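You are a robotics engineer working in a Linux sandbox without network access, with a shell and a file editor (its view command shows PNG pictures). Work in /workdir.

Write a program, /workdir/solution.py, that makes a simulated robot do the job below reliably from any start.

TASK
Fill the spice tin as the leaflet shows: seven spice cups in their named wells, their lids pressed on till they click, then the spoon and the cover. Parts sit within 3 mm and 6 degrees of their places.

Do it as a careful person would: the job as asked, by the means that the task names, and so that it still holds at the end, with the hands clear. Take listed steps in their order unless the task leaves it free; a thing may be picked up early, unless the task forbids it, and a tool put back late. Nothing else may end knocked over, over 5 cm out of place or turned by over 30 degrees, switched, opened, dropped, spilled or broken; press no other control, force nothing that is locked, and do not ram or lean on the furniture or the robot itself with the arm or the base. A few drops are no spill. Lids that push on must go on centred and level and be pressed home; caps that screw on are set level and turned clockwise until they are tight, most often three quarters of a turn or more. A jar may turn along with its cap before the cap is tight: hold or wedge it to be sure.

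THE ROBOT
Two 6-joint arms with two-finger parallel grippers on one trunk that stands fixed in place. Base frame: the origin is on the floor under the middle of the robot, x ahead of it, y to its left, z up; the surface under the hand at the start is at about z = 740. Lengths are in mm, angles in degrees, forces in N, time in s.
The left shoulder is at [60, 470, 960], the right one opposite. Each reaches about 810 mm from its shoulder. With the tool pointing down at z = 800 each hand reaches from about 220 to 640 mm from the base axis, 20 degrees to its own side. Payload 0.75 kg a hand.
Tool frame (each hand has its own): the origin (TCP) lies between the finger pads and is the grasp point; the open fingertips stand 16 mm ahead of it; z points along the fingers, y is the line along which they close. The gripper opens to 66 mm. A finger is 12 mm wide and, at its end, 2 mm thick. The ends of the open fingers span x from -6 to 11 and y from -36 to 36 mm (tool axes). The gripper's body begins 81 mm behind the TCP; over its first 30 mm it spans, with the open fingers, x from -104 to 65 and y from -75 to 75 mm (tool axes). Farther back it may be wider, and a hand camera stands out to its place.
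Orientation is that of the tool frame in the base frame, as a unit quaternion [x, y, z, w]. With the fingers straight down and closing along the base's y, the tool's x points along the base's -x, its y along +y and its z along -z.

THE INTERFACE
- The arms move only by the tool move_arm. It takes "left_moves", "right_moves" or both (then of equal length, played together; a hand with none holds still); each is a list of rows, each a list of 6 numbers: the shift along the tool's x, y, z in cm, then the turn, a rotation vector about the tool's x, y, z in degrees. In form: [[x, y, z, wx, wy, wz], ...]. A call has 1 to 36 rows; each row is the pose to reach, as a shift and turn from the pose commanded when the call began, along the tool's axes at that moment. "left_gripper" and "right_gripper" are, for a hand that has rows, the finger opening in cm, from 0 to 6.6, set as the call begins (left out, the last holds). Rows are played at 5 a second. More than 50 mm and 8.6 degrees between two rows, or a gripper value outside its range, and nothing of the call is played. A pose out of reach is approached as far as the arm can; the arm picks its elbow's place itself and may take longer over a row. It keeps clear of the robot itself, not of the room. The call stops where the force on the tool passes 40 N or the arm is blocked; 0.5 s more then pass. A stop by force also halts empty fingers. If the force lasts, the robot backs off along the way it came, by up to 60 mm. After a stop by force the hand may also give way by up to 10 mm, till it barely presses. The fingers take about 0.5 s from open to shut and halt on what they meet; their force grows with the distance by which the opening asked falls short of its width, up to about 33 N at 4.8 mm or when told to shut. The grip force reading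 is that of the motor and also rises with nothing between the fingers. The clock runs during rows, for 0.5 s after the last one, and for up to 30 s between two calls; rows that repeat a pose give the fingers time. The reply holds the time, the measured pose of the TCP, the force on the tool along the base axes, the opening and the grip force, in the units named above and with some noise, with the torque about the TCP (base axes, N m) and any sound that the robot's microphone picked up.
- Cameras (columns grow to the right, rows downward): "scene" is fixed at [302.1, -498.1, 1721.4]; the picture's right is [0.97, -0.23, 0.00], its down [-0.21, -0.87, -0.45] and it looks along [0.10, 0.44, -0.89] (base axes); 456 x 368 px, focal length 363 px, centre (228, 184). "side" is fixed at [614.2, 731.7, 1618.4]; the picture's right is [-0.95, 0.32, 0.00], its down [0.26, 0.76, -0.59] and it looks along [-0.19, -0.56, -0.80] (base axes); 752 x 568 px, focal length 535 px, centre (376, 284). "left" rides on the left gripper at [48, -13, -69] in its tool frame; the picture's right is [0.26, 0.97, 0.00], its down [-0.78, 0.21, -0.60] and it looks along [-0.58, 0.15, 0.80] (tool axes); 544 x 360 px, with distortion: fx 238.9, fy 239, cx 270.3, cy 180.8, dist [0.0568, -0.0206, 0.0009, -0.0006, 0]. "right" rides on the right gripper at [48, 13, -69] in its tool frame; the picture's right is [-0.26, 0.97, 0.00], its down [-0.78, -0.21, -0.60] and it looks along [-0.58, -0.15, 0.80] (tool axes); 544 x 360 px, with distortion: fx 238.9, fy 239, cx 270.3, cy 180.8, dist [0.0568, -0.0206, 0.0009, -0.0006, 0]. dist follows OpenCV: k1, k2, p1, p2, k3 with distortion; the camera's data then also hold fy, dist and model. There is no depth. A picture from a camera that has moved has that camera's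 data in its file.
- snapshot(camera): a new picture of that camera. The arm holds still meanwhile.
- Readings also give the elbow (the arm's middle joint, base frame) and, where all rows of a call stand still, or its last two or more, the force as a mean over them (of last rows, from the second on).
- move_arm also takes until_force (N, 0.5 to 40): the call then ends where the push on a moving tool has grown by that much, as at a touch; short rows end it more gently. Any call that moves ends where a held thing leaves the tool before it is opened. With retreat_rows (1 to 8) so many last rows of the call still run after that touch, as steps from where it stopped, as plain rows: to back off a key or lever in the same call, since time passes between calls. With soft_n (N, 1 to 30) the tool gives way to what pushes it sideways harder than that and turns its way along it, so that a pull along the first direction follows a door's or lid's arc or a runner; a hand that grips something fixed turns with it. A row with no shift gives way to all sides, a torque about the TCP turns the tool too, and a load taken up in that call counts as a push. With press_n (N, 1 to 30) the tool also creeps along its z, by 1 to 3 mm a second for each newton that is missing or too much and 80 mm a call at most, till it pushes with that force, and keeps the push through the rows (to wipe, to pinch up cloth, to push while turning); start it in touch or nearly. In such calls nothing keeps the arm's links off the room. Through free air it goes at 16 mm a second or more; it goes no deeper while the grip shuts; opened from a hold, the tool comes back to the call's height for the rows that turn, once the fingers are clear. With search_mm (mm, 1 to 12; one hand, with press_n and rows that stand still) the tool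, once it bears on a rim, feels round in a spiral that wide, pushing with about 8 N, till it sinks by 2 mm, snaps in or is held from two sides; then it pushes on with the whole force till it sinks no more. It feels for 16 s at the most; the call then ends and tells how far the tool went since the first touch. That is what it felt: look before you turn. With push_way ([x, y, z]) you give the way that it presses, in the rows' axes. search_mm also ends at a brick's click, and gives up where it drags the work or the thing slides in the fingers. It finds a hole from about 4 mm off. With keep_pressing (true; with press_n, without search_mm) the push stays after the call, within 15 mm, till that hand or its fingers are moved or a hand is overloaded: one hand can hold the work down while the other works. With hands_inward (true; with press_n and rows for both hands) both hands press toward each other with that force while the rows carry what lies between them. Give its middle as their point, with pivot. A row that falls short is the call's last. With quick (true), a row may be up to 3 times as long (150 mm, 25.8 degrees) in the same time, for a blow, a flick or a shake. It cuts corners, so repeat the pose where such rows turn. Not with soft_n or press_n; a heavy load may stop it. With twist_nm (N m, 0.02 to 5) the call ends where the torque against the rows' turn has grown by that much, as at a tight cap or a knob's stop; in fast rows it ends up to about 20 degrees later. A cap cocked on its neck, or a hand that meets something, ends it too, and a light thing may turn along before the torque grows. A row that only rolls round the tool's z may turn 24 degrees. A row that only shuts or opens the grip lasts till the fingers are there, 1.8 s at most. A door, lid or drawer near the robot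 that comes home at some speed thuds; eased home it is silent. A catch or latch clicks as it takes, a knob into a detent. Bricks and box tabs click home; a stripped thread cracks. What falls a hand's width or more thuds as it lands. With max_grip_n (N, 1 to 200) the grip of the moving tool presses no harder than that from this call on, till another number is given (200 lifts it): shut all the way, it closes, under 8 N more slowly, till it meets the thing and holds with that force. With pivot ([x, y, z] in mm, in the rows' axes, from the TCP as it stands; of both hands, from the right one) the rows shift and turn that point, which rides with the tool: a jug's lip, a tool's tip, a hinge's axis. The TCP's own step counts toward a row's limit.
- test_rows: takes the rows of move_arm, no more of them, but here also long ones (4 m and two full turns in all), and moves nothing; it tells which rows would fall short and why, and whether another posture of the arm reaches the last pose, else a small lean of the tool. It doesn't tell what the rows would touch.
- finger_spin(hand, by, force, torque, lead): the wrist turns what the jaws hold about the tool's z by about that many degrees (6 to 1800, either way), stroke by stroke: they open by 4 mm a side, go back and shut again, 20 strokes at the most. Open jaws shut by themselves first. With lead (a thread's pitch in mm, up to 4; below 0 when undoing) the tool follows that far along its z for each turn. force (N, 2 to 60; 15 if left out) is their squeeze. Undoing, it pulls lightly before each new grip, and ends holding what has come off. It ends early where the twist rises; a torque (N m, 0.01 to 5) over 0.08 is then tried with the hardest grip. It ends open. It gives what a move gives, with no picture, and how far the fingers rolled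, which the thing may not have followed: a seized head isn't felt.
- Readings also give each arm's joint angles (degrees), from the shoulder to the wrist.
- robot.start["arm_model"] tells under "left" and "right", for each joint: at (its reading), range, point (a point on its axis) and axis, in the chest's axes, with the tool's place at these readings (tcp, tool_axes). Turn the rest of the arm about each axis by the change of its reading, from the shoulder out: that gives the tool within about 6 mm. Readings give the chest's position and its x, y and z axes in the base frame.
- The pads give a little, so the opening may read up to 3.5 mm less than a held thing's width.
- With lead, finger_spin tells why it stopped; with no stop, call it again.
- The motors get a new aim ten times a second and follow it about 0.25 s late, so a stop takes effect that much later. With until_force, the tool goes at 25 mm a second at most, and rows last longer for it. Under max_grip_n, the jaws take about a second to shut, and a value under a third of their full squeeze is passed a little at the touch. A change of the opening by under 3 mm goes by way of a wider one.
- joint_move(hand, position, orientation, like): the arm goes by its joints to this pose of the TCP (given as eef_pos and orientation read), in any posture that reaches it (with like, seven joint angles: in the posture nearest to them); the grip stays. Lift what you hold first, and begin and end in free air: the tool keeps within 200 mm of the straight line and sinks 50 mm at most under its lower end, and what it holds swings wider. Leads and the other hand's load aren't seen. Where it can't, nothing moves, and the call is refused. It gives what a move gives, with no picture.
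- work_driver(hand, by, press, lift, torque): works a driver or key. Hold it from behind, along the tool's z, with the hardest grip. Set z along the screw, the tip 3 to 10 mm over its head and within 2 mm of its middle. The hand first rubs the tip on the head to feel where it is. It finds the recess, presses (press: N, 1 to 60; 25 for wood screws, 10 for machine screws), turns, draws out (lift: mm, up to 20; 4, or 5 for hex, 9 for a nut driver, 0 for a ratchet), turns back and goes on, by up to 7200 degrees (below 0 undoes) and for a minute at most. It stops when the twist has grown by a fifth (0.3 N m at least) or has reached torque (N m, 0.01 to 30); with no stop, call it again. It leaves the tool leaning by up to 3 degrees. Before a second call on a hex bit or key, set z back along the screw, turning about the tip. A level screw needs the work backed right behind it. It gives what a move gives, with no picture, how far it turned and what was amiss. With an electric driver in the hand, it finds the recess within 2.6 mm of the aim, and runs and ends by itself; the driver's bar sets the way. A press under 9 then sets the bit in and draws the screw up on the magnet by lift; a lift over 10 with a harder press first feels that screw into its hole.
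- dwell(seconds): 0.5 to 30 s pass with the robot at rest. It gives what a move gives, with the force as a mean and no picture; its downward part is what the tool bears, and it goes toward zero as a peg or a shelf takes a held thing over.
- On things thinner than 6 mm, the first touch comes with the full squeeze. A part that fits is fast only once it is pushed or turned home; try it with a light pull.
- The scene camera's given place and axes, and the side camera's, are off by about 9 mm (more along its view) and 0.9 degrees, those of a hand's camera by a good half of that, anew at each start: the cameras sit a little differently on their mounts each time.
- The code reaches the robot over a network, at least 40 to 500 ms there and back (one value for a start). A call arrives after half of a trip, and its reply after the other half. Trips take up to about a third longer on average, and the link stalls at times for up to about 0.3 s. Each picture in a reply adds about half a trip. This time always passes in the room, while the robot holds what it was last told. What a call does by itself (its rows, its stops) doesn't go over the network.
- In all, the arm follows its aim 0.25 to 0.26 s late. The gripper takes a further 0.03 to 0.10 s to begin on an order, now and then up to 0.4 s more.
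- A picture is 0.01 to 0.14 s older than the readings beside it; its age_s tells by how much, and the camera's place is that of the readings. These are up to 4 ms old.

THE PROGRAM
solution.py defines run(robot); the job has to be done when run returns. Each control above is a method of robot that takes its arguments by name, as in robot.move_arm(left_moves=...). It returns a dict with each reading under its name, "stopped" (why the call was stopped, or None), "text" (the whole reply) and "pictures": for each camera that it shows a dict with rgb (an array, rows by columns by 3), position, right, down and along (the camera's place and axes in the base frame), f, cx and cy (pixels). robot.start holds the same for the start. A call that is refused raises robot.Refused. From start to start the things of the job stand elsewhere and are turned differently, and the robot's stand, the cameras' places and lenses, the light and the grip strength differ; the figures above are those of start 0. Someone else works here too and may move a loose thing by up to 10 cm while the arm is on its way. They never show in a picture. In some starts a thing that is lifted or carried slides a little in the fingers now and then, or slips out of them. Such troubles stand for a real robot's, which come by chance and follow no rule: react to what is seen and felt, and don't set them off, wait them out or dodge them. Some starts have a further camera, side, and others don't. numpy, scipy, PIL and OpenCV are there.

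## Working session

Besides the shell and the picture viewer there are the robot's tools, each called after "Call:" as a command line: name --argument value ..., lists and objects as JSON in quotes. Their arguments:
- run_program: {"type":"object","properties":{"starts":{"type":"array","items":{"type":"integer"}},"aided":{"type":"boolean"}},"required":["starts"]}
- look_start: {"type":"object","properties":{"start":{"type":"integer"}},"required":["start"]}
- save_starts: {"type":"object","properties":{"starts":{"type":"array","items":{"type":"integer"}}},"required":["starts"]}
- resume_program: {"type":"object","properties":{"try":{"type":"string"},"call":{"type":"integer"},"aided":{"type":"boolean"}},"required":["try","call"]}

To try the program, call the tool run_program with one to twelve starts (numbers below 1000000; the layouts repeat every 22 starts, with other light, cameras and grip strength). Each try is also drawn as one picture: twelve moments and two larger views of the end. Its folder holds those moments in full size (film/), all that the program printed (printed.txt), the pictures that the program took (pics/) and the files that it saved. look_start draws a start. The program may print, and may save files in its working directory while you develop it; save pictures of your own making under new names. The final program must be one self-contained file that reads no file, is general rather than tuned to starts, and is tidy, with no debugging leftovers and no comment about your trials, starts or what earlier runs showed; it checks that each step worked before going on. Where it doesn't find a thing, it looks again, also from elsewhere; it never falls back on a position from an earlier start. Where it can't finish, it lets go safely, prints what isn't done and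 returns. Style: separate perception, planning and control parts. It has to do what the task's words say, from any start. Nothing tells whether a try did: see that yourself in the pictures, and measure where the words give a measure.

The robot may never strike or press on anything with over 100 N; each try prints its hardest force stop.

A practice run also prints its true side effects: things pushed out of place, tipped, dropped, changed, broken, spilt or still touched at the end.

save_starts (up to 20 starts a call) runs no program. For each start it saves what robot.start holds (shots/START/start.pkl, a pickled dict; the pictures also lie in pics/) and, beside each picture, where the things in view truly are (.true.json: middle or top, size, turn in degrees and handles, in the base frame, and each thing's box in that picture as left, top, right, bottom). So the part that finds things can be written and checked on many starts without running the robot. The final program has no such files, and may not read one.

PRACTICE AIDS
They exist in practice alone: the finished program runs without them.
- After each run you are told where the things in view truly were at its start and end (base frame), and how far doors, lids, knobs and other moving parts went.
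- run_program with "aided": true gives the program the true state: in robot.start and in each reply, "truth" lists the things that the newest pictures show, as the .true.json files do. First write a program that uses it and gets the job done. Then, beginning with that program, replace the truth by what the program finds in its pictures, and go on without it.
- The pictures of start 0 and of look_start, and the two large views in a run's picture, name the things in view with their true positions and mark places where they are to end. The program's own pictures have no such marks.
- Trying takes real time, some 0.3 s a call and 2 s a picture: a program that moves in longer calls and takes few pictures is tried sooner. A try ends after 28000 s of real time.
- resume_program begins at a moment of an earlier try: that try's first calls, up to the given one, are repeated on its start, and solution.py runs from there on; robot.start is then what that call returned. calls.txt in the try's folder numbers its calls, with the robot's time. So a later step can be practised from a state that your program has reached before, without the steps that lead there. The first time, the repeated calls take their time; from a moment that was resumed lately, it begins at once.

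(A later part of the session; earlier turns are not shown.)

```bash
cd /workdir; cat src/70*
```

```text
# ======================================================================================================================
# Control: the job
# ======================================================================================================================

class Job:
    HOPS = ((0, 0), (0, 0), (2, 0), (-2, 0), (0, 2), (0, -2), (4, 0), (-4, 0))      # along and across the pads

    def __init__(self, robot):
        self.rig, self.world = Rig(robot), World()
        self.scout = Scout(self.rig, self.world)
        self.hold = None
        self.troubled = False      # by a setback not yet recovered from

    @property
    def arm(self):
        return self.rig.arm

    def fill_tin(self):
        world = self.world
        if not self.persist(self.scout.get_bearings, 2):
            raise Impasse("not found: " + (", ".join(world.missing()) if world.tin else "tin"))
        for name in WELLS:
            self.bring(world.named(name), cup_place(name))
            world.filled.append(name)
        for _ in WELLS:
            lid, name = Planner(world).next_lid(self.arm.hand)
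            self.bring(lid, lid_place(name))
            world.lidded.append(name)
        self.bring(world.named("spoon"), SPOON_PLACE)
        world.has_spoon = True
        self.bring(world.named("cover"), COVER_PLACE)
        world.has_cover = True

    def persist(self, step, times):
        """Repeats a step until it tells of success, and recovers from its setbacks. Tells whether that came about."""
        for _ in range(times):
            try:
                if self.troubled:
                    self.recover()
                self.troubled = False
                if step():
                    return True
            except Setback as setback:
                print("Setback: %s." % setback)
                self.troubled = True
        return False

    def bring(self, thing, place):
        """Gets a thing to its place, by as many legs and tries as that takes."""
        def advance():
            if thing.in_place:
                return self.check(thing, place)
            if self.hold:
                self.put()
            else:
                self.fetch(thing, place)
            return False

        if not self.persist(advance, 24):
            raise Impasse("the %s won't go to its place" % thing)

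    def fetch(self, thing, place):
        """Plans the thing's next leg and takes hold of it, unless something else has to be done first."""
        if thing.shape is SPOON and thing.bowl is None:
            self.scout.measure_bowl(thing)
            return
        leg = Planner(self.world).route(thing, place)
        if leg.cost == np.inf:
            self.tow(thing, place)
        elif self.close_in(thing, leg):
            self.hold = Hold(thing, leg, self.grasp(thing, leg))
            self.arm.load = thing.shape.grip.weight
            self.world.take_up(thing)

    def close_in(self, thing, leg):
        """Looks at a thing from over its grip, and tells whether it stands where the leg was planned for."""
        pose, planned = grip_pose(thing.shape, thing.foot, leg.pick_head, leg.lean), thing.foot
        view = self.scout.look_from(leg.hand, aloft(pose.shifted(UP * HOVER)))
        self.world.follow_changes(view)
        foot = pinpoint(view, thing.shape, thing.foot, 20)
        if foot is None:
            self.scout.find_again(thing)
        else:
            thing.foot = foot
        if foot is None or norm(foot - planned) > 15:
            thing.bowl = None
            return False
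        return Planner(self.world).stance_cost(leg.hand, thing.shape, foot, leg.pick_head, leg.lean,
                                               thing.shape.grip.wide) < np.inf

    def grasp(self, thing, leg):
        """From over a thing: takes a close look at it, and takes hold of it. Gives its pose in the tool frame."""
        arm, shape, grip = self.arm, thing.shape, thing.shape.grip
        arm.line(grip_pose(shape, thing.foot + UP * (shape.height - grip.tip + 17), leg.pick_head, leg.lean),
                 opening=grip.wide)
        foot = pinpoint(arm.look(), shape, thing.foot, 8)
        if foot is None:
            raise Setback("the %s is not where it was" % thing)
        thing.foot = foot
        self.pinch(shape, thing.foot, leg)
        part = arm.pose.inverse() @ Pose(thing.foot)
        return part.shifted([0, -part(UP * (grip.tip + grip.depth))[1], 0])

    def pinch(self, shape, foot, leg):
        """Lowers the open fingers round a shape and shuts them."""
        arm, grip, pose = self.arm, shape.grip, grip_pose(shape, foot, leg.pick_head, leg.lean)
        arm.settle(pose.shifted(UP * (shape.height - grip.tip + 5)), 1.5)
        if arm.lower(pose, slack=5.5) > 5:
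            raise Setback("the fingers met something on their way down")
        arm.relax()
        arm.set_fingers(0, grip.squeeze)
        if not grip.held[0] < arm.opening < grip.held[1]:
            raise Setback("the fingers got no proper hold")

    def tow(self, thing, place):
        """Pulls the tin by its rim to where a thing's place is within reach."""
        slide = Planner(self.world).towing(thing, place)
        if slide.cost == np.inf:
            raise Impasse("the %s or its place is out of reach" % thing)
        leg, planned = slide.leg, self.world.tin(slide.leg.place.foot)
        view = self.scout.look_from(leg.hand, aloft(grip_pose(RIM, planned, leg.pick_head, leg.lean)))
        foot = self.look_at_tin(view, view.free)(leg.place.foot)
        if norm(foot - planned) < 10:
            self.arm.line(grip_pose(RIM, foot + UP * 50, leg.pick_head, leg.lean), opening=RIM.grip.wide)
            self.pinch(RIM, foot, leg)
            start = self.arm.pose
            self.arm.drag(slide.shift)
            self.world.tin = self.world.tin.shifted((self.arm.pose.p - start.p) * [1, 1, 0])
            self.let_go(RIM.grip)
            view = self.arm.look()
            self.look_at_tin(view, view.free)

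    def look_at_tin(self, view, free):
        """Brings the tin's pose up to date, stepping back if too little of it shows. Gives it just as it was seen."""
        arm, world = self.arm, self.world
        fit = track_tin(view, world.tin, world.filled, free)
        if fit is None:
            path = [arm.q] + vantage_path(view, free, world.tin.p)
            arm.follow(path)
            fit = track_tin(arm.look(), world.tin, world.filled, free)
            arm.follow(path[::-1])
        if fit is None:
            if self.hold:
                self.set_aside()
            self.scout.find_tin_again()
            raise Setback("the tin was lost from sight")
        world.tin = levelled(fit.pose)
        return fit.pose

    def take_aim(self):
        """Measures the held thing and its place in one picture. Gives the tool's pose that joins the two."""
        hold, view = self.hold, self.arm.look()
        shape, place = hold.thing.shape, hold.leg.place
        hold.part = fit_held(view, shape, hold.part)
        free = seen_past(view, shape, hold.part)
        foot = self.look_at_tin(view, free)(place.foot) if place.in_tin else place.foot
        if place.in_tin and shape is LID:
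            seat = UP * (LID_SEAT - WELL_FLOOR)
            cup = fit_part(view, CUP, foot - seat, 2, doubt=spread(1, 0.5, 0.01), free=free)
            foot = cup.pose(seat) if cup.support > 0.7 and cup.seen > 0.3 else foot
        return hold.tool_at(foot)

    def put(self):
        """Carries the held thing to the end of its leg, seats it there and lets it go."""
        hold, arm, planner = self.hold, self.arm, Planner(self.world)
        thing, place = hold.thing, hold.leg.place
        foot = planner.foot_of(place)
        end = hold.tool_at(foot)
        arm.follow(planner.carry_path(arm.hand, arm.pose, end, arm.opening, hold.corners()))
        for hop in self.HOPS:
            if not self.holds():
                raise Setback("the %s slipped out of the fingers" % thing)
            goal = self.take_aim()
            if norm((goal.p - end.p)[:2]) > 8:
                raise Setback("the %s did not arrive over its place" % thing)
            goal = goal.shifted(rot_z(hold.leg.put_head)[:, :2] @ hop)
            arm.settle(goal.shifted(UP * (place.entry + 4)), 1 if place.entry else 3, hold.part.p)
            if self.seat(goal):
                self.world.set_down(thing, np.r_[(arm.pose @ hold.part).p[:2], foot[2]], place.in_tin)
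                self.hold = None
                self.let_go(thing.shape.grip)
                return
            arm.relax()
            arm.line(goal.shifted(UP * (place.entry + 20)), step=8)
        if place.in_tin:
            self.set_aside()
        raise Setback("the %s does not go in" % thing)

    def seat(self, goal):
        """Lowers the held thing and presses it home: a lid until it clicks. Tells whether it went in."""
        arm, place = self.arm, self.hold.leg.place
        arm.sounds.clear()
        short = arm.lower(goal.shifted(-UP))
        if place.in_tin and self.hold.thing.shape is LID:
            for force in (4, 4, 4, 4, 4, 4):
                clicked = arm.heard("snap")
                arm.press(force)
                if clicked:
                    break
            return arm.heard("snap")
        if short > 3:
            arm.press(3)
            short = arm.lower(goal.shifted(-UP))
        return short < max(6, place.entry / 2)

    def let_go(self, grip):
        self.arm.load = 0
        self.arm.relax()
        self.arm.set_fingers(grip.loose)
        self.arm.line(aloft(self.arm.pose.shifted(UP * 50)), step=15)
        self.arm.set_fingers(66)

    def check(self, thing, place):
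        """Looks whether a thing that was let go sits in its place. If not, it is to be fetched again."""
        view, shape = self.arm.look(), thing.shape
        tin = self.world.tin if shape is COVER else self.look_at_tin(view, view.free)
        foot = tin(place.foot)
        if shape is LID:
            return True      # its click has told that it is home
        if shape is SPOON:
            seated = socket_is_filled(view, tin)
        else:
            fit = fit_part(view, shape, foot, 8, rises=(0, 5, 10), doubt=spread(3, 3, 3))
            seated = fit.support > 0.55 and norm(fit.pose.p - foot) < 4 and tilt_of(fit.pose) * shape.radius < 2.5
            foot = fit.pose.p if fit.support > 0.55 else at_height(foot, 0)
        if not seated:
            self.world.set_down(thing, foot)
        return seated

    def holds(self):
        low, high = self.hold.thing.shape.grip.held
        return low - 2 < self.arm.opening < high + 2

    def set_aside(self):
        self.hold.leg = Planner(self.world).parking(self.hold)
        self.put()

    def recover(self):
        """After a setback: gets the hand into free air, finds what it has lost, and plans anew for what it holds."""
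        arm = self.arm
        lost = self.hold.thing if self.hold and not self.holds() else None
        if lost:
            self.world.set_down(lost, at_height(arm.pose.p, 0))
            self.hold, arm.load = None, 0
        arm.relax()
        if not self.hold:
            arm.set_fingers(min(arm.opening + 10, 66))
        arm.line(aloft(arm.pose), step=12, learn=False)
        arm.get_in_step()
        if lost:
            self.scout.find_again(lost)
        elif self.hold:
            planner, place = Planner(self.world), self.hold.leg.place
            leg = planner.onward(self.hold, place) if place.in_tin else NO_LEG
            self.hold.leg = leg if leg.cost < np.inf else planner.parking(self.hold)

    def stand_down(self):
        """Puts down what is held and takes the hand away."""
        if self.hold:
            self.set_aside()
        self.rig.rest()
        return True


def run(robot):
    job = Job(robot)
    for stage in (job.fill_tin, lambda: job.persist(job.stand_down, 4)):
        try:
            stage()
        except (Impasse, robot.Refused) as trouble:
            print("Giving up: %s." % trouble)
    print("Not done: " + "; ".join(job.world.undone()) if job.world.undone() else "The tin is filled and covered.")
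```

```bash
cd /workdir; cat src/00* src/10* src/15* src/20* src/25*
```

```text
"""Fills the spice tin as its leaflet shows: seven cups, their lids, the spoon, the cover.

Lengths are in mm and angles in radians, unless a name says otherwise. Heights of things are counted from the table.
"""
import copy
import itertools
from collections import namedtuple
from dataclasses import dataclass

import cv2
import numpy as np
from scipy.ndimage import gaussian_filter1d, maximum_filter
from scipy.optimize import least_squares, linear_sum_assignment
from scipy.spatial.transform import Rotation


# ======================================================================================================================
# Geometry and the arm's kinematics
# ======================================================================================================================

HANDS = ("left", "right")
SIDE = {"left": 1.0, "right": -1.0}
UP = np.array([0.0, 0.0, 1.0])
DEG = np.pi / 180
TABLE = 740.0

UPPER_ARM, UPPER_ARM_BEND, FOREARM, HAND_LENGTH = 305.84, 11.22 * DEG, 300.0, 199.75
JOINT_LOW = np.array([-120, -70, 24, -150, 18, -171]) * DEG
JOINT_HIGH = np.array([120, 68, 168, 150, 122, 171]) * DEG
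STIFFNESS = np.array([43.0, 265.0, 227.0, 10.4, 37.0, 10.4]) * 1000      # N mm per radian


def rot_y(a):
    c, s = np.cos(a), np.sin(a)
    return np.array([[c, 0, s], [0, 1, 0], [-s, 0, c]])


def rot_z(a):
    c, s = np.cos(a), np.sin(a)
    return np.array([[c, -s, 0], [s, c, 0], [0, 0, 1]])


def rot(vector):
    return cv2.Rodrigues(np.asarray(vector, float))[0]


def rot_vector(matrix):
    return Rotation.from_matrix(matrix).as_rotvec()


def wrap(angle, period=2 * np.pi):
    return (angle + period / 2) % period - period / 2


def norm(v):
    return np.linalg.norm(v, axis=-1)


def unit(v):
    return v / np.maximum(norm(v), 1e-9)[..., None]


def bearing(v):
    return np.arctan2(v[1], v[0])


def heading(angle):
    return np.array([np.cos(angle), np.sin(angle), 0.0])


def ring(count):
    """Level unit vectors, evenly spread round a circle."""
    a = (np.arange(count) + 0.3) * 2 * np.pi / count
    return np.column_stack([np.cos(a), np.sin(a), np.zeros(count)])


def at_height(point, height):
    return np.array([point[0], point[1], TABLE + height])


class Pose:
    """A place p with axes R. `a @ b` chains two poses, and `a(points)` carries points out of a's frame."""

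    def __init__(self, p=(0, 0, 0), R=np.eye(3)):
        self.p, self.R = np.asarray(p, float), R

    def __matmul__(self, other):
        return Pose(self.p + self.R @ other.p, self.R @ other.R)

    def __call__(self, points):
        return np.asarray(points, float) @ self.R.T + self.p

    def inverse(self):
        return Pose(-self.R.T @ self.p, self.R.T)

    def shifted(self, by):
        return Pose(self.p + by, self.R)

    def nudged(self, x):
        """The pose after a shift x[:3] and a turn x[3:], both in its own axes."""
        return self @ Pose(x[:3], rot(x[3:]))

    def step_to(self, other):
        """The nudge that leads to the other pose."""
        return np.r_[self.R.T @ (other.p - self.p), rot_vector(self.R.T @ other.R)]


def levelled(pose):
    return Pose(at_height(pose.p, 0), rot_z(bearing(pose.R[:, 0])))


def tilt_of(pose):
    return np.arccos(min(pose.R[2, 2], 1))


def shoulder(hand):
    return np.array([60.0, 470.0 * SIDE[hand], 960.0])


def tool_axes(head, lean):
    """The fingers close along a level line and lean by `lean` toward the bearing `head`, the camera's side."""
    along = np.sin(lean) * heading(head) - np.cos(lean) * UP
    back = np.cos(lean) * heading(head) + np.sin(lean) * UP
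    return np.column_stack([back, np.cross(along, back), along])


def forward(hand, q):
    sign = -SIDE[hand]
    waist = rot_z(sign * q[0])
    forearm = waist @ rot_y(q[1] + q[2])
    tool = forearm @ rot_z(sign * q[3]) @ rot_y(q[4]) @ rot_z(sign * q[5])
    elbow = shoulder(hand) + waist @ rot_y(q[1] + UPPER_ARM_BEND)[:, 2] * UPPER_ARM
    return Pose(elbow + forearm[:, 2] * FOREARM + tool[:, 2] * HAND_LENGTH, tool)


def inverse(hand, pose):
    """The elbow-up joint angles for a tool pose. Beyond the reach the elbow comes out straight, below its limit."""
    sign = -SIDE[hand]
    wrist = pose.p - pose.R[:, 2] * HAND_LENGTH - shoulder(hand)
    cos_bend = np.clip((wrist @ wrist - UPPER_ARM ** 2 - FOREARM ** 2) / (2 * UPPER_ARM * FOREARM), -1, 1)
    bend = np.arccos(cos_bend)
    lift = np.arctan2(norm(wrist[:2]), wrist[2]) - np.arctan2(FOREARM * np.sin(bend), UPPER_ARM + FOREARM * cos_bend)
    m = (rot_z(bearing(wrist)) @ rot_y(lift + bend)).T @ pose.R
    return np.array([sign * bearing(wrist), lift - UPPER_ARM_BEND, bend + UPPER_ARM_BEND,
                     sign * np.arctan2(m[1, 2], m[0, 2]), np.arccos(np.clip(m[2, 2], -1, 1)),
                     sign * np.arctan2(m[2, 1], -m[2, 0])])


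def in_range(q):
    return bool(np.all(q > JOINT_LOW) and np.all(q < JOINT_HIGH))


def jacobian(hand, q, point=(0, 0, 0)):
    """How a point that rides with the tool moves with each joint."""
    return slopes(lambda angles: forward(hand, angles)(point), q)


def eased(steps):
    """Shares of a way, up to 1, that start and end gently and lie about 1 / steps apart at the most."""
    count = int(steps) + 1
    speed = np.minimum(np.minimum(np.arange(1, count + 3), np.arange(count + 2, 0, -1)), 3) if count > 1 else [1]
    return np.cumsum(speed) / np.sum(speed)


def slopes(function, x):
    """The Jacobian of a function, by small differences."""
    here = function(x)
    return np.column_stack([(function(x + e * 1e-5) - here) / 1e-5 for e in np.eye(len(x))])


# ======================================================================================================================
# The shapes of the hand and of the parts
# ======================================================================================================================

def finger_slice(z):
    """Points round a finger's cross-section, in the tool frame, with y counted outward from its pad."""
    half_width, thickness = 6 + (16 - z) * 0.215, 2 + (16 - z) * 0.41
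    return [[3 + k * half_width, y, z] for k in (-1, 0, 1) for y in (0, thickness)]


FINGER_ROOT = [[x, y, z] for x, y in ((-24, 0), (-24, 24), (24, 1), (30, 4), (30, 24)) for z in (-48, -60)]
FINGER_PARTS = (np.array(finger_slice(16) + finger_slice(-40)), np.array(finger_slice(-40) + FINGER_ROOT))
FINGER = np.array(sum((finger_slice(z) for z in (16, 12, 8, 4, 0, -5, -10, -18, -28, -40)), FINGER_ROOT))
HAND_BODY = np.array([[x, y, z] for x, z in ((-99, -96), (-108, -117), (-60, -113)) for y in (-21, 0, 21)]
                     + [[x, y, -81] for x in (-35, 0, 35) for y in (-75, -50, -25, 0, 25, 50, 75)]
                     + [[65, y, z] for y in (-35, 0, 35) for z in (-60, -100)], float)


def finger_edges(opening):
    """The four straight edges that outline the open fingers in the hand's camera."""
    lines = [np.linspace(*ends, 26) + [0, opening / 2, 0]
             for ends in (([9.0, 3.1, 12], [14.85, 18.9, -20]), ([-3.4, 0.15, 8], [-15.35, 3.45, -25]))]
    return np.vstack([np.stack([line[:-1], line[1:]], axis=1) * [1, side, 1] for line in lines for side in (-1, 1)])


def hand_points(opening):
    finger = FINGER + [0, opening / 2, 0]
    return np.vstack([finger, finger * [1, -1, 1], HAND_BODY])


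def circle(radius, height, centre=(0, 0, 0)):
    """The edge of a level circle, as pairs of points close together."""
    outward = ring(int(np.clip(radius * 1.5, 28, 150)))
    points = centre + outward * radius + UP * height
    return np.stack([points, points + 0.1 * np.cross(UP, outward)], axis=1)


def circles(rings, centre=(0, 0, 0)):
    return np.vstack([circle(radius, height, centre) for radius, height in rings])


def cylinder(radius, height):
    return np.vstack([ring(24) * radius, ring(24) * radius + UP * height])


# The wells in the leaflet's order, in the tin's frame, and the colours of their labels.
WELLS = {"garam masala": np.zeros(3), "cardamom": 68 * heading(120 * DEG), "chilli": 68 * heading(60 * DEG),
         "turmeric": 68 * heading(0), "mace": 68 * heading(300 * DEG), "coriander": 68 * heading(240 * DEG),
         "mustard": 68 * heading(180 * DEG)}
LABEL_COLOURS = {"garam masala": (138, 86, 65), "cardamom": (95, 148, 74), "chilli": (211, 72, 60),
                 "turmeric": (244, 198, 73), "mace": (240, 137, 73), "coriander": (217, 186, 135),
                 "mustard": (68, 62, 58)}
WOOD_COLOUR = (192, 144, 95)
SOCKET = np.array([0.0, -89.0, 0.0])
LABEL_RADIUS, WELL_RADIUS, WELL_FLOOR, WELL_TOP = 25.6, 27.5, 4.0, 16.0
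WELL_RINGS = ((WELL_RADIUS, WELL_TOP), (28.8, 17.8))
RIM_RINGS = ((108.7, 27.8), (110.9, 28.4))
SOCKET_RINGS = ((5.0, 38.7), (9.0, 40.0))

TIN_RADIUS, RIM_RADIUS, TRAY_TOP, LID_SEAT = 116.0, 109.8, 18.0, 41.0

# How a part is held: the fingertips' height over its foot, how far behind the tips its middle lies, the openings to
# reach round it and to let it go, the squeeze (N), the openings that mean it is held, and its weight (N).
Grip = namedtuple("Grip", "tip depth wide loose squeeze held weight")

# A round part. `solids` are the (radius, height) of cylinders that enclose it, `rings` those of its plain edges and
# `faint_rings` those of its edges of glass. Each of the `patches` (inner radius, outer radius, height, a, b) speaks
# against the part where the share a of it looks like the table, and for it at the share b. The spoon is found by its
# stand, and measured from the stand's foot.
Shape = namedtuple("Shape", "radius height grip solids rings faint_rings patches", defaults=[()] * 4)
CUP = Shape(26.5, 42, solids=((26.5, 42),), rings=((24, 42), (26.5, 42)),
            patches=((-1, 17, 38, 0.5, 0.1), (40, 50, 20, 0.1, 0.35)),
            grip=Grip(tip=26, depth=7, wide=66, loose=59, squeeze=24, held=(47, 55), weight=0.5))
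LID = Shape(27, 23, solids=((27, 8), (7.5, 23)), rings=((5.1, 23), (7, 20.5)), faint_rings=((23, 4.5), (26.8, 7.5)),
            patches=((-1, 4, 23, 0.6, 0.15), (10, 22, 15, 0.2, 0.65), (30, 38, 0, 0.3, 0.7)),
            grip=Grip(tip=8.5, depth=4.5, wide=34, loose=26, squeeze=26, held=(10.5, 15.5), weight=0.1))
SPOON = Shape(22, 62, solids=((11, 62),), rings=((22, 6),),
              patches=((13, 20, 6, 0.6, 0.2), (26, 32, 3, 0.3, 0.7)),
              grip=Grip(tip=40, depth=7, wide=38, loose=30, squeeze=20, held=(4, 23), weight=0.1))
STAND = SPOON._replace(height=25, solids=((22, 6), (11, 25)))
COVER = Shape(116, 94, solids=((116, 70), (13, 94)), rings=((95, 70), (115.8, 69.5), (10, 94)),
              patches=((99, 112, 70, 0.7, 0.3),),
              grip=Grip(tip=74, depth=8, wide=50, loose=42, squeeze=200, held=(21, 29), weight=3.0))
RIM = Shape(1.2, 28.4, grip=Grip(tip=20.5, depth=2, wide=16, loose=16, squeeze=200, held=(-1, 6), weight=0))


# ======================================================================================================================
# Perception: pictures from the hand cameras
# ======================================================================================================================

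MOUNT = {"left": Pose([47.9, -12.55, -69.57], rot(np.radians([-31.133, -23.982, 72.428]))),
         "right": Pose([47.63, 12.25, -69.61], rot(np.radians([-25.67, -33.345, 100.792])))}


class Calibration:
    """What an arm's readings leave out: an offset of each joint, and how the camera sits on its mount."""

    def __init__(self, hand, errors=np.zeros(12)):
        self.hand = hand
        self.set(errors)

    def set(self, errors):
        self.errors = np.array(errors)
        self.offset, self.mount = self.errors[:6], MOUNT[self.hand].nudged(self.errors[6:])

    def tool(self, q):
        return forward(self.hand, q + self.offset)

    def camera(self, q):
        return self.tool(q) @ self.mount


def sample(image, pixels):
    """The image's values at an array of pixel places; zero outside it."""
    rows = pixels.reshape(len(pixels), -1, 2).astype(np.float32)
    return cv2.remap(image, rows, None, cv2.INTER_LINEAR).reshape(pixels.shape[:-1] + image.shape[2:])


class View:
    """One picture of a hand camera. `free` marks the pixels that the fingers leave uncovered."""

    def __init__(self, picture, calibration, opening):
        self.calibration, self.opening = calibration, opening
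        self.image = picture["rgb"].astype(np.float32)
        self.focal = np.array([picture["f"], picture.get("fy", picture["f"])])
        self.centre = np.array([picture["cx"], picture["cy"]])
        self.distortion = picture.get("dist", np.zeros(5))
        axes = rot(rot_vector(np.column_stack([picture["right"], picture["down"], picture["along"]])))
        self.q = inverse(calibration.hand, Pose(picture["position"], axes) @ MOUNT[calibration.hand].inverse())
        self.refresh()

    def refresh(self):
        """Takes up the calibration as it now stands."""
        self.tool, self.camera = self.calibration.tool(self.q), self.calibration.camera(self.q)
        self.free = np.zeros(self.image.shape[:2], np.float32)
        self.free[2:-2, 2:-2] = 1
        for side, part in itertools.product((-1, 1), FINGER_PARTS):
            self.free = self.without(self.tool((part + [0, self.opening / 2, 0]) * [1, side, 1]))

    def foreseen_from(self, tool):
        """A stand-in for the view from another pose of the tool: the same lens and fingers."""
        view = copy.copy(self)
        view.q = inverse(self.calibration.hand, tool) - self.calibration.offset
        view.tool, view.camera = tool, tool @ self.calibration.mount
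        return view

    def without(self, corners):
        """The free pixels, less those that a convex body with these corners covers."""
        hull = cv2.convexHull(np.clip(self.project(corners), -20000, 20000).round().astype(np.int32))
        return cv2.polylines(cv2.fillConvexPoly(self.free.copy(), hull, 0), [hull], True, 0, 5)

    def project(self, points):
        seen = (points - self.camera.p) @ self.camera.R
        depth = np.maximum(seen[..., 2], 2)
        x, y = seen[..., 0] / depth, seen[..., 1] / depth
        k1, k2, p1, p2, k3 = self.distortion
        r2 = np.minimum(x * x + y * y, 2.2)
        gain = 1 + r2 * (k1 + r2 * (k2 + r2 * k3)) + 2 * np.clip(p1 * y + p2 * x, -0.1, 0.1)
        return np.stack([x * gain + p2 * r2, y * gain + p1 * r2], axis=-1) * self.focal + self.centre


def refreshed(views):
    for view in views:
        view.refresh()
    return views


# ======================================================================================================================
# Perception: fitting a known shape to the edges in a picture
# ======================================================================================================================

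Fit = namedtuple("Fit", "pose support seen information")


def tint(colours):
    """Colour coordinates that hardly change with the brightness of the light."""
    log = np.log(np.asarray(colours, np.float32) + 12)
    return np.stack([log[..., 0] - log[..., 1], log[..., 1] - log[..., 2], 0.35 * log.mean(-1)], axis=-1)


def colour_shares(image, colours):
    """For each of the colours, how surely each pixel shows it rather than another of them, or none."""
    tints = tint(image)
    odds = np.array([np.exp(-(norm(tints - tint(colour)) / 0.14) ** 2) for colour in colours])
    return odds / (odds.sum(0) + 0.002)


def disc_mean(image, radius, hole=-1):
    """The mean over a disc, or over a ring, round each pixel."""
    steps = np.arange(-int(radius), int(radius) + 1)
    distance = np.hypot(*np.meshgrid(steps, steps))
    kernel = ((distance <= radius) & (distance > hole)).astype(np.float32)
    return cv2.filter2D(image.astype(np.float32), -1, kernel / kernel.sum())


def largest_patch(mask):
    _, labels = cv2.connectedComponents(cv2.morphologyEx(mask.astype(np.uint8), cv2.MORPH_OPEN, np.ones((3, 3))))
    return labels == 1 + np.argmax(np.bincount(labels.ravel(), minlength=2)[1:])


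def spread(level, height, tilt_degrees, turn_degrees=0.01):
    """How far a pose may be off, in each of its six ways."""
    return np.array([level, level, height, tilt_degrees * DEG, tilt_degrees * DEG, turn_degrees * DEG])


def nearest_edges(view, edges, free, scale, inside=None):
    """Seeks each expected edge along its normal. Gives the pixels found, the normals and a weight (-1: covered).

    With `inside`, the edge sought is where that colour ends.
    """
    pixels = view.project(edges)
    along, pixels = unit(pixels[:, 1] - pixels[:, 0]), pixels[:, 0]
    across = along[:, ::-1] * [-1, 1]
    reach = np.ceil(3 + 2.5 * scale)
    offsets = np.arange(-reach, reach + 0.1, 0.5)
    places = pixels[:, None] + across[:, None] * offsets[:, None]
    colours = sum(sample(view.image, places + k * along[:, None]) for k in (-1, 0, 1)) / 3
    if inside is None:
        slope = 2 * norm(gaussian_filter1d(colours, 1.1, axis=1, order=1))
    else:
        likeness = np.exp(-(norm(tint(colours) - tint(inside)[:, None]) / 0.16) ** 2)
        slope = -150 * gaussian_filter1d(likeness, 2.0, axis=1, order=1)
    before, peak, after = slope[:, :-2], slope[:, 1:-1], slope[:, 2:]
    found = offsets[1:-1] + 0.25 * np.clip((before - after) / np.minimum(before - 2 * peak + after, -1e-6), -1, 1)
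    strength = np.where((peak > before) & (peak >= after) & (peak > 3), peak, 0)
    best = np.arange(len(edges)), np.argmax(strength * np.exp(-(found / (2.8 * scale)) ** 2), axis=1)
    weight = np.where(sample(free, places).min(1) > 0.99, np.minimum(strength[best] / 15, 1), -1)
    return pixels + across * found[best][:, None], across, weight


def fit_edges(view, edges, guess, doubt, free=None, scales=(1.2, 0.8, 0.5, 0.4), inside=None):
    """The pose near `guess` at which a shape's edges lie on those of the picture. `doubt` is a spread.

    Also tells which share of the edges can be seen, and which share of those was found.
    """
    x, prior = np.zeros(6), np.diag(doubt ** -2.0)
    for scale in scales:
        pixels, across, weight = nearest_edges(view, guess.nudged(x)(edges), view.free if free is None else free,
                                               scale, inside)

        def misses(nudge):
            return np.sum((view.project(guess.nudged(nudge)(edges[:, 0])) - pixels) * across, axis=1)

        J = slopes(misses, x)
        base = misses(x) - J @ x
        for _ in range(6):
            trust = np.maximum(weight, 0) / (1 + ((base + J @ x) / scale) ** 2) ** 2
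            information = J.T @ (J * trust[:, None]) + prior
            x = -np.linalg.solve(information, J.T @ (trust * base))
    seen = weight >= 0
    found = (weight > 0) & (abs(base + J @ x) < 0.7)
    return Fit(guess.nudged(x), found.sum() / max(seen.sum(), 1), seen.mean(), information)


def plan_grid(centre, reach, cell):
    """Points of a square grid on the table, x along the first axis."""
    steps = np.arange(-round(reach / cell), round(reach / cell) + 1) * cell
    x, y = np.meshgrid(centre[0] + steps, centre[1] + steps, indexing="ij")
    return np.dstack([x, y, np.full_like(x, TABLE)])


def sight_line(points, eye, height):
    """Where the lines from the points to the eye pass a level."""
    return points + (eye - points) * (height - points[..., 2:]) / (eye[2] - points[..., 2:])


def hidden_by(points, eye, foot, radius, height):
    """Which points an upright cylinder hides from the eye."""
    start, run = (points - foot)[..., :2], (sight_line(points, eye, foot[2] + height) - points)[..., :2]
    share = np.clip(-np.sum(start * run, -1) / np.maximum(np.sum(run * run, -1), 1e-9), 0, 1)
    return (points[..., 2] < foot[2] + height - 1) & (norm(start + run * share[..., None]) < radius)


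def ring_map(view, grid, rings, free):
    """For each point of a plan grid, how plainly the picture has edges along these level circles round it (to 1)."""
    cell, total = grid[1, 0, 0] - grid[0, 0, 0], 0
    for radius, height in rings:
        pixels = view.project(grid + UP * height)
        plan = cv2.GaussianBlur(sample(view.image, pixels), (0, 0), 0.6)
        shown = cv2.erode(sample(free, pixels), np.ones((3, 3)))
        gx, gy = cv2.Sobel(plan, -1, 0, 1) / 8, cv2.Sobel(plan, -1, 1, 0) / 8
        gain = shown / (cv2.blur(np.sum(gx * gx + gy * gy, -1), (5, 5)) + 12)
        steps = np.arange(-int(radius / cell) - 3, int(radius / cell) + 4)
        x, y = np.meshgrid(steps, steps, indexing="ij")
        band, angle = np.exp(-(np.hypot(x, y) - radius / cell) ** 2), 2 * np.arctan2(y, x)
        for field, pattern in ((np.sum(gx * gx - gy * gy, -1), np.cos(angle)), (2 * np.sum(gx * gy, -1), np.sin(angle))):
            total = total + cv2.filter2D(field * gain, -1, band * pattern / band.sum(), borderType=cv2.BORDER_CONSTANT)
    return total / len(rings)
```

```bash
cd /workdir; cat src/30* src/35* src/40*
```

```text
# ======================================================================================================================
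# Perception: the tin, and each arm's calibration by it
# ======================================================================================================================

def tin_edges(eye, filled):
    """The tin's edges that show from `eye` (in its frame), with cups in the wells named in `filled`."""
    parts = [circles(RIM_RINGS), circles(SOCKET_RINGS, SOCKET)]
    for name, well in WELLS.items():
        if name in filled:
            parts.append(circles(CUP.rings, well + UP * WELL_FLOOR)[::2])
        else:
            floor = circles(((LABEL_RADIUS, WELL_FLOOR), (WELL_RADIUS, WELL_FLOOR)), well)
            shows = norm((sight_line(floor[:, 0], eye, WELL_TOP) - well)[:, :2]) < WELL_RADIUS - 1
            parts += [floor[shows], circles(WELL_RINGS, well)]
    edges = np.vstack(parts)
    for name in filled:
        edges = edges[~hidden_by(edges[:, 0], eye, WELLS[name] + UP * WELL_FLOOR, CUP.radius + 1, CUP.height)]
    return edges


def best_placing(grid, marks, turns):
    """The level pose on a plan grid at which the marks, each a point of the tin and a map, add up to the most."""
    cell, best = grid[1, 0, 0] - grid[0, 0, 0], (-np.inf, None)
    points = np.array([point for point, _ in marks]) / cell
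    border = int(norm(points).max()) + 1
    size = len(grid) - 2 * border
    for turn in turns:
        corners = border + np.round(points @ rot_z(turn).T).astype(int)
        total = sum(scores[i:i + size, j:j + size] for (_, scores), (i, j, _) in zip(marks, corners))
        if total.max() > best[0]:
            i, j = np.unravel_index(total.argmax(), total.shape)
            best = total.max(), Pose(grid[i + border, j + border], rot_z(turn))
    return best


def fit_labels(view, guess, doubt):
    """Betters a rough pose of the empty tin by the outlines of the labels in its wells."""
    eye, edges, colours = guess.inverse()(view.camera.p), [], []
    for name, well in WELLS.items():
        label, brim = circle(LABEL_RADIUS - 0.5, WELL_FLOOR, well), circle(WELL_RADIUS - 0.5, WELL_TOP, well)
        edges.append(np.vstack([label[norm((sight_line(label[:, 0], eye, WELL_TOP) - well)[:, :2]) < WELL_RADIUS],
                                brim[norm((sight_line(brim[:, 0], eye, WELL_FLOOR) - well)[:, :2]) < LABEL_RADIUS]]))
        pixels = view.project(guess(well + 17 * ring(40) + UP * WELL_FLOOR))
        shown = sample(view.image, pixels)[sample(view.free, pixels) > 0.99]
        colours += [np.median(shown, axis=0) if len(shown) else LABEL_COLOURS[name]] * len(edges[-1])
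    return fit_edges(view, np.vstack(edges), guess, doubt, scales=(4, 2.5, 1.5, 1), inside=np.array(colours)).pose


def fit_tin(view, guess, doubt, filled=(), **options):
    return fit_edges(view, tin_edges(guess.inverse()(view.camera.p), filled), guess, doubt, **options)


def find_tin(view, around, reach):
    """Seeks the empty tin by the pattern of its seven colours; the view need not be calibrated. May give None."""
    cell, doubt = 3.0, spread(30, 20, 5, 10)
    grid = plan_grid(around, reach + 70, cell)
    pixels, shares = view.project(grid + UP * 10), colour_shares(view.image, [*LABEL_COLOURS.values(), WOOD_COLOUR])
    marks = [(well, disc_mean(sample((share - 0.25) * view.free, pixels), 24 / cell))
             for well, share in zip(WELLS.values(), shares)]
    match, guess = best_placing(grid, marks, np.arange(0, 360, 5) * DEG)
    if match < 0.6:
        return None
    fit = fit_tin(view, fit_labels(view, fit_labels(view, guess, doubt), doubt), doubt)
    return fit if fit.support > 0.45 and fit.seen > 0.3 else None


def track_tin(view, last, filled, free):
    """Fits the tin at its last pose, or else wherever near that its round edges show. May give None."""
    doubt = spread(4, 2, 0.5, 3)
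    near = fit_tin(view, last, doubt, filled, free=free)
    if near.support > 0.65 and near.seen > 0.1:
        return near
    grid = plan_grid(last.p, 260, 1.5)
    cups = ring_map(view, grid + UP * WELL_FLOOR, CUP.rings, free)
    wells = ring_map(view, grid, (WELL_RINGS[0], (LABEL_RADIUS, WELL_FLOOR)), free)
    marks = [(well, cups if name in filled else wells) for name, well in WELLS.items()]
    marks.append((np.zeros(3), 3 * ring_map(view, grid, RIM_RINGS, free)))
    _, guess = best_placing(grid, marks, bearing(last.R[:, 0]) + np.arange(-27, 28, 1.5) * DEG)
    far = fit_tin(view, guess, doubt, filled, free=free, scales=(2, 1.2, 0.8, 0.5, 0.4))
    return max((f for f in (near, far) if f.support > 0.45 and f.seen > 0.2), key=lambda f: f.support, default=None)


CALIBRATION_DOUBT = np.r_[np.array([0.001, 0.5, 0.5, 3, 3, 3]) * DEG, [5] * 3, [0.5 * DEG] * 3]
POSTURE_NOISE = spread(0.25, 0.25, 0.06, 0.06)


def whitener(fit):
    """The matrix that scales a miss of the fitted pose to units of its uncertainty."""
    return np.linalg.cholesky(np.linalg.inv(np.linalg.inv(fit.information) + np.diag(POSTURE_NOISE ** 2))).T


def fit_fingers(views):
    """Finds the tool by its fingers, which alone stay sharp in the mean of several views."""
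    mean = copy.copy(views[-1])
    mean.image = np.mean([view.image for view in views], axis=0)
    mean.refresh()
    return mean, fit_edges(mean, finger_edges(mean.opening), mean.tool, spread(3, 3, 0.7, 0.7),
                           free=np.ones_like(mean.free), scales=(5, 2.5, 1, 0.5))


def calibrate(calibration, sightings):
    """Finds the errors that make all (view, fit) pairs show one level tin on the table, and the fingers in place.

    Gives the tin's pose and how many of the pairs agree with it. The waist's offset can't be told and stays zero.
    """
    shown = [(view.q, view.camera.inverse() @ fit.pose, whitener(fit)) for view, fit in sightings]
    guess = levelled(sightings[-1][1].pose)
    doubt = np.r_[CALIBRATION_DOUBT, spread(100, 0.3, 0.01, 20)]

    def misses(x, fingers):
        trial, tin = Calibration(calibration.hand, (x * doubt)[:12]), guess.nudged((x * doubt)[12:])
        return np.concatenate([weight @ tin.step_to(trial.camera(q) @ pose) for q, pose, weight in shown]
                              + [weight @ Pose().step_to(trial.mount @ pose) for pose, weight in fingers] + [x])

    def solve(x, loss, fingers=()):
        result = least_squares(misses, x, loss=loss, f_scale=2.5, x_scale="jac", max_nfev=50, args=(fingers,))
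        calibration.set((result.x * doubt)[:12])
        return result

    best = solve(solve(np.zeros(18), "soft_l1").x, "cauchy")
    mean, fit = fit_fingers([view for view, _ in sightings])
    if fit.support > 0.8:
        best = solve(best.x, "cauchy", [(mean.camera.inverse() @ fit.pose, whitener(fit))])
    return guess.nudged((best.x * doubt)[12:]), int(np.sum(norm(best.fun[:6 * len(shown)].reshape(-1, 6)) < 8))


def match_waists(calibrations, tins):
    """Sets both waists' offsets so that the arms agree on the tin's pose, and gives that pose."""
    def turned(hand, angle):
        return Pose(shoulder(hand), rot_z(angle)) @ Pose(-shoulder(hand)) @ tins[hand]

    def misses(angles):
        step = turned("left", angles[0]).step_to(turned("right", angles[1]))
        return np.r_[step[:2] / 2, step[5] / (0.5 * DEG), angles / (1.5 * DEG)]

    result = least_squares(misses, np.zeros(2))
    angles = result.x if norm(result.fun) < 4.5 else np.zeros(2)      # otherwise the tin was moved in between
    for hand, angle in zip(HANDS, angles):
        calibrations[hand].set(calibrations[hand].errors + np.eye(12)[0] * -SIDE[hand] * angle)
    return turned("left", angles[0])


# ======================================================================================================================
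# Perception: the loose parts
# ======================================================================================================================

SPICE_TINTS = {"garam masala": (0.41, 0.30, 1.65), "cardamom": (-0.08, 0.53, 1.76), "chilli": (0.90, 0.19, 1.68),
               "turmeric": (0.18, 0.85, 1.81), "mace": (0.52, 0.62, 1.74), "coriander": (0.20, 0.44, 1.82),
               "mustard": (0.17, 0.04, 1.57), "black salt": (0.14, -0.01, 1.9), "poppy seed": (0.01, 0.07, 1.93)}

Spot = namedtuple("Spot", "score point")


def tint_at(views, points):
    """The typical tint at the points, over the views that show them."""
    shown = [sample(v.image, v.project(points))[plain_sight(v, points, v.free, 1.3)] for v in views]
    return np.median(tint(np.vstack(shown)), axis=0) if sum(map(len, shown)) else np.zeros(3)


def plain_sight(view, points, free, slant=0.9):
    """Which points a view shows uncovered and from well above."""
    rays = view.camera.p - points
    return (sample(free, view.project(points)) > 0.99) & (norm(rays[..., :2]) < slant * rays[..., 2])


class Table:
    """The table top: its tint in each hand's camera, and its outline."""

    def __init__(self, tints, views, centre):
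        self.tints, self.grid = tints, plan_grid(centre, 800, 8.0)
        seen = np.array([plain_sight(view, self.grid, view.free, 1.3) for view in views])
        bare = np.array([sample(self.bare(view), view.project(self.grid)) for view in views])
        self.seen, self.bare_share = seen.any(0), np.sum(bare * seen, 0) / np.maximum(seen.sum(0), 1)
        points = self.grid[largest_patch(self.bare_share > 0.5)]
        self.outline = points[cv2.convexHull(points[:, :2].astype(np.float32), returnPoints=False).ravel()]

    def bare(self, view):
        """How much each pixel looks like the table, from 0 to 1. Sheen may pale the table part of the way to grey."""
        own = self.tints[view.calibration.hand][:2]
        paler, change = -unit(own), tint(cv2.GaussianBlur(view.image, (0, 0), 0.7))[..., :2] - own
        off = np.maximum(change @ paler, abs(change @ [paler[1], -paler[0]]))
        return np.clip((0.2 - off) / 0.06, 0, 1).astype(np.float32)

    def backs(self, view, grid):
        """Which points of a level grid the view shows against the table."""
        corners = sight_line(self.outline, view.camera.p, grid[0, 0, 2]) - grid[0, 0]
        corners = np.round(corners[:, 1::-1] / (grid[1, 0, 0] - grid[0, 0, 0])).astype(np.int32)
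        return cv2.fillPoly(np.zeros(grid.shape[:2], np.float32), [corners], 1)

    def from_edge(self, point):
        return cv2.pointPolygonTest(self.outline[:, :2].astype(np.float32), (float(point[0]), float(point[1])), True)


def spot(view, shape, table, around, reach, least=0.2):
    """The places within `reach` of a point where the view seems to show this shape standing on the table."""
    cell = np.clip(norm(view.camera.p - at_height(around, shape.rings[0][1])) / 260, 0.6, 1.3)
    cell *= 1.8 if shape is COVER else 1
    grid, bare = plan_grid(around, reach + shape.radius + 25, cell), table.bare(view) * view.free
    score = ring_map(view, grid, shape.rings, view.free)
    for inner, outer, height, against, in_favour in shape.patches:
        pixels = view.project(grid + UP * height)
        counts = table.backs(view, grid + UP * height) if in_favour > against else 1
        seen, share = (disc_mean(sample(image, pixels) * counts, outer / cell, inner / cell)
                       for image in (view.free, bare))
        score = score * np.clip((share / np.maximum(seen, 0.01) - against) / (in_favour - against), 0, 1)
    rays = view.camera.p - grid
    score *= (norm((grid - around)[..., :2]) < reach) & (norm(rays[..., :2]) < 1.1 * rays[..., 2])
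    peaks = (score > least) & (score == maximum_filter(score, int(12 / cell)))
    points = grid[peaks]
    scores = score[peaks] * [min(0.6 + table.from_edge(point) / 25, 1) for point in points]
    return sorted((s for s in map(Spot, scores, points) if s.score > least), key=lambda s: -s.score)


def spot_in_all(views, shape, table):
    """The places that the views agree on, the surest first."""
    seen = [spot(v, shape, table, v.camera.p, v.camera.p[2] - TABLE) for v in views]
    rated, kept = [], []
    for candidate in itertools.chain(*seen):
        outline = candidate.point + circles(shape.rings)[:, 0]
        votes = [max([s.score for s in spots if norm(s.point - candidate.point) < 9], default=0) for spots in seen]
        voters = sum(vote > 0 or plain_sight(v, outline, v.free).mean() > 0.9 for v, vote in zip(views, votes))
        rated.append(Spot((sum(votes) + 0.3 * candidate.score) / (voters + 0.8), candidate.point))
    for candidate in sorted(rated, key=lambda s: -s.score):
        if all(norm(candidate.point - other.point) > 1.7 * shape.radius for other in kept):
            kept.append(candidate)
    return kept


def spice_tint(views, foot):
    """The tint of a cup's spice. Beyond 0.9 a yellow's depth tells more of the camera than of the spice."""
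    surface = foot + np.vstack([ring(20) * radius for radius in (5, 10, 14)]) + UP * 38
    return np.minimum(tint_at(views, surface), [np.inf, 0.9, np.inf])


def fit_part(view, shape, foot, reach, rises=(0,), doubt=spread(2, 2, 0.01), free=None):
    """Fits an upright part whose foot is within `reach` of a point, and higher by about one of the `rises`."""
    free = view.free if free is None else free
    size = max(radius for radius, _ in shape.rings)
    grid = plan_grid(foot, reach + size + 4, 0.5 + size / 200) + UP * (foot[2] - TABLE)
    scores = np.array([ring_map(view, grid + UP * rise, shape.rings, free) for rise in rises])
    k, i, j = np.unravel_index(np.argmax(np.where(norm(grid - foot) <= reach, scores, -9)), scores.shape)
    return fit_edges(view, circles(shape.rings), Pose(grid[i, j] + UP * rises[k]), doubt, free, (1.5, 1, 0.6, 0.4))


def pinpoint(view, shape, foot, within):
    """Just where a part stands, if that is near a point; or None."""
    fit = fit_part(view, shape._replace(rings=shape.rings + shape.faint_rings), foot, 40, doubt=spread(3, 1, 0.01))
    return np.r_[fit.pose.p[:2], foot[2]] if fit.support > 0.3 and norm(fit.pose.p - foot) < within else None


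def bowl_bearing(view, foot):
    """The way that the spoon's bowl is widest, from a view straight down on it and its wooden stand."""
    grid = plan_grid(foot, 21, 0.5) + UP * 6
    wood = tint_at([view], foot + ring(40) * 19.5 + UP * 6)
    steel = tint(sample(view.image, view.project(grid)))[..., 0] < wood[0] - 0.22
    points = grid[largest_patch(steel & (norm((grid - foot)[..., :2]) < 20))][:, :2]
    return bearing(np.linalg.eigh(np.cov(points.T))[1][:, 1]) if len(points) > 200 else None


def socket_is_filled(view, tin):
    """The empty socket's hole is much darker than its brim."""
    hole, brim = (np.median(sample(view.image, view.project(tin(SOCKET + ring(24) * radius + UP * 39))).mean(-1))
                  for radius in (2.5, 7))
    return hole > 0.65 * brim


def seen_past(view, shape, part):
    """The pixels that a held part leaves free. Lids and the cover are mostly of glass."""
    pose, knob = view.tool @ part, shape.solids[-1]
    if shape is COVER:
        window = view.free - view.without(pose(ring(40) * 93 + UP * 70))
        return window * view.without(pose(cylinder(knob[0], 24) + UP * 70))
    return view.without(pose(cylinder(knob[0] + 1, knob[1])))


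def fit_held(view, shape, part):
    """Measures anew the pose of a part in the fingers (in the tool frame), as it may slide or swivel between them."""
    if shape is SPOON:
        return part
    top = UP * shape.height
    foot = (view.tool @ part)(top) - top
    if shape is LID:      # its knob stands clear of the fingers, but is too small to show a height or a tilt
        fit = fit_part(view, shape, foot, 4, doubt=spread(3, 0.01, 0.01), free=np.ones_like(view.free))
    else:
        fit = fit_part(view, shape, foot, 6, rises=(-9, -6, -3, 0, 3), doubt=spread(3, 3, 5))
    return view.tool.inverse() @ fit.pose if fit.support > 0.5 else part


# ======================================================================================================================
# Perception: what stands where
# ======================================================================================================================

@dataclass(eq=False)
class Thing:
    name: str
    shape: Shape
    foot: np.ndarray
    tint: np.ndarray = None       # of a cup's spice
    bowl: float = None            # the bearing of the spoon's width
    in_place: bool = False

    def __str__(self):
        return self.name + " cup" if self.shape is CUP else self.name


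class World:
    """The table as last seen, and how far the tin is filled."""

    def __init__(self):
        self.tin = None
        self.things = []              # those that stand on the table
        self.filled, self.lidded = [], []
        self.has_spoon = self.has_cover = False
        self.table = None
        self.leaflet = None           # the x of its lower edge and the y of its ends

    def all_of(self, shape):
        return [thing for thing in self.things if thing.shape is shape]

    def named(self, name):
        return next((thing for thing in self.things if thing.name == name), None)

    def missing(self):
        names = [name for name in [*WELLS, "spoon", "cover"] if not self.named(name)]
        return names + ["lid"] * (len(WELLS) - len(self.all_of(LID)))

    def undone(self):
        return (["the %s cup is not in its well" % name for name in WELLS if name not in self.filled]
                + ["the %s cup has no lid on" % name for name in WELLS if name not in self.lidded]
                + ["the spoon is not in its socket"] * (not self.has_spoon)
                + ["the cover is not on"] * (not self.has_cover))

    def room_at(self, points, but=None):
        """The distance from a point, or from each of many, to the nearest thing on the table."""
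        discs = [(self.tin.p, TIN_RADIUS)] + [(t.foot, t.shape.radius) for t in self.things if t is not but]
        return np.min([norm((points - foot)[..., :2]) - radius for foot, radius in discs], axis=0)

    def solids(self):
        """Upright rings (x, y, mean radius, half thickness, top) that enclose all that is on the table."""
        stacks = [(thing.foot, thing.shape.solids) for thing in self.things]
        stacks += [(self.tin.p, [(TIN_RADIUS, TRAY_TOP)]), (self.tin(SOCKET), [(10, 74 if self.has_spoon else 40)])]
        stacks += [(self.tin(WELLS[name] + UP * WELL_FLOOR), CUP.solids) for name in self.filled]
        stacks += [(self.tin(WELLS[name] + UP * LID_SEAT), LID.solids) for name in self.lidded]
        return np.array([[*foot[:2], 0, radius, foot[2] + height] for foot, stack in stacks for radius, height in stack]
                        + [[*self.tin.p[:2], RIM_RADIUS, RIM.radius, TABLE + RIM.height]])

    def take_up(self, thing):
        self.things.remove(thing)
        if thing.shape is SPOON and not self.named("stand"):
            self.things.append(Thing("stand", STAND, thing.foot))

    def set_down(self, thing, foot, in_place=False):
        """Unless it is in its place, the spoon is taken to be back in its stand."""
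        thing.foot, thing.in_place = foot, in_place
        if thing.shape is SPOON and not in_place:
            stand = self.named("stand")
            thing.foot, thing.bowl = stand.foot, None
            self.things.remove(stand)
        if not in_place:
            self.things.append(thing)

    def take_stock(self, views, table_tints):
        """Finds the table, the parts and the leaflet in a set of views."""
        self.table, self.things = Table(table_tints, views, self.tin.p), []
        kinds = (("cover", COVER, 1, 0.35), ("other", CUP, 12, 0.45), ("spoon", SPOON, 1, 0.6), ("lid", LID, 7, 0.4))
        found = [(s.score, s.point, *kind) for kind in kinds for s in spot_in_all(views, kind[1], self.table)]
        for score, foot, name, shape, count, least in sorted(found, key=lambda f: (f[2] != "cover", -f[0])):
            if score > least and len(self.all_of(shape)) < count and self.room_at(foot) > shape.radius - 12:
                self.things.append(Thing(name, shape, foot, spice_tint(views, foot)))
        self.name_cups()
        self.find_leaflet()

    def name_cups(self):
        cups, names = self.all_of(CUP)[:len(SPICE_TINTS)], list(SPICE_TINTS)
        unlike = np.reshape([[norm(cup.tint - SPICE_TINTS[name]) for name in names] for cup in cups], (-1, len(names)))
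        for i, j in zip(*linear_sum_assignment(np.minimum(unlike, 0.4) ** 2)):
            if unlike[i, j] < min(0.4, unlike[i].min() + 0.1):
                cups[i].name = names[j]

    def find_leaflet(self):
        """It stands behind the tin, where no table shows."""
        grid = self.table.grid
        offset = grid - self.tin.p
        behind = (offset[..., 0] > TIN_RADIUS) & (offset[..., 0] < 300) & (abs(offset[..., 1]) < 400)
        for thing in self.things:
            behind &= norm(grid - thing.foot) > thing.shape.radius + 20
        paper = grid[largest_patch(behind & (self.table.bare_share < 0.2)) & self.table.seen]
        if len(paper) < 60:
            paper = self.tin.p + np.array([[150, -250, 0], [150, 250, 0]])
        front = paper[paper[:, 0] < paper[:, 0].min() + 70]
        self.leaflet = front[:, 0].min() - 4, front[:, 1].min() - 4, front[:, 1].max() + 4

    def sighting(self, thing, view, reach):
        """Where a view shows the thing, within `reach` of its last place; or None."""
        spots = spot(view, thing.shape, self.table, thing.foot, reach, least=0.35 if reach < 30 else 0.65)
        return next((s.point for s in spots if self.could_be(thing, s.point, [view])), None)

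    def follow_changes(self, view):
        """Takes note of things that a view shows to have been moved."""
        for thing in self.things:
            in_sight = plain_sight(view, thing.foot + circles(thing.shape.rings)[:, 0], view.free).mean() > 0.6
            if in_sight and self.sighting(thing, view, 10) is None:
                foot = self.sighting(thing, view, 125)
                thing.foot = thing.foot if foot is None else foot

    def could_be(self, thing, foot, views):
        """Whether a part of the thing's shape, seen at this place, is that very thing."""
        if thing.shape is CUP:
            seen = spice_tint(views, foot)
            return (norm((foot - self.tin.p)[:2]) > TIN_RADIUS
                    and min(self.all_of(CUP), key=lambda cup: norm(cup.tint - seen)) is thing)
        return self.room_at(foot, but=thing) > thing.shape.radius - 20
```

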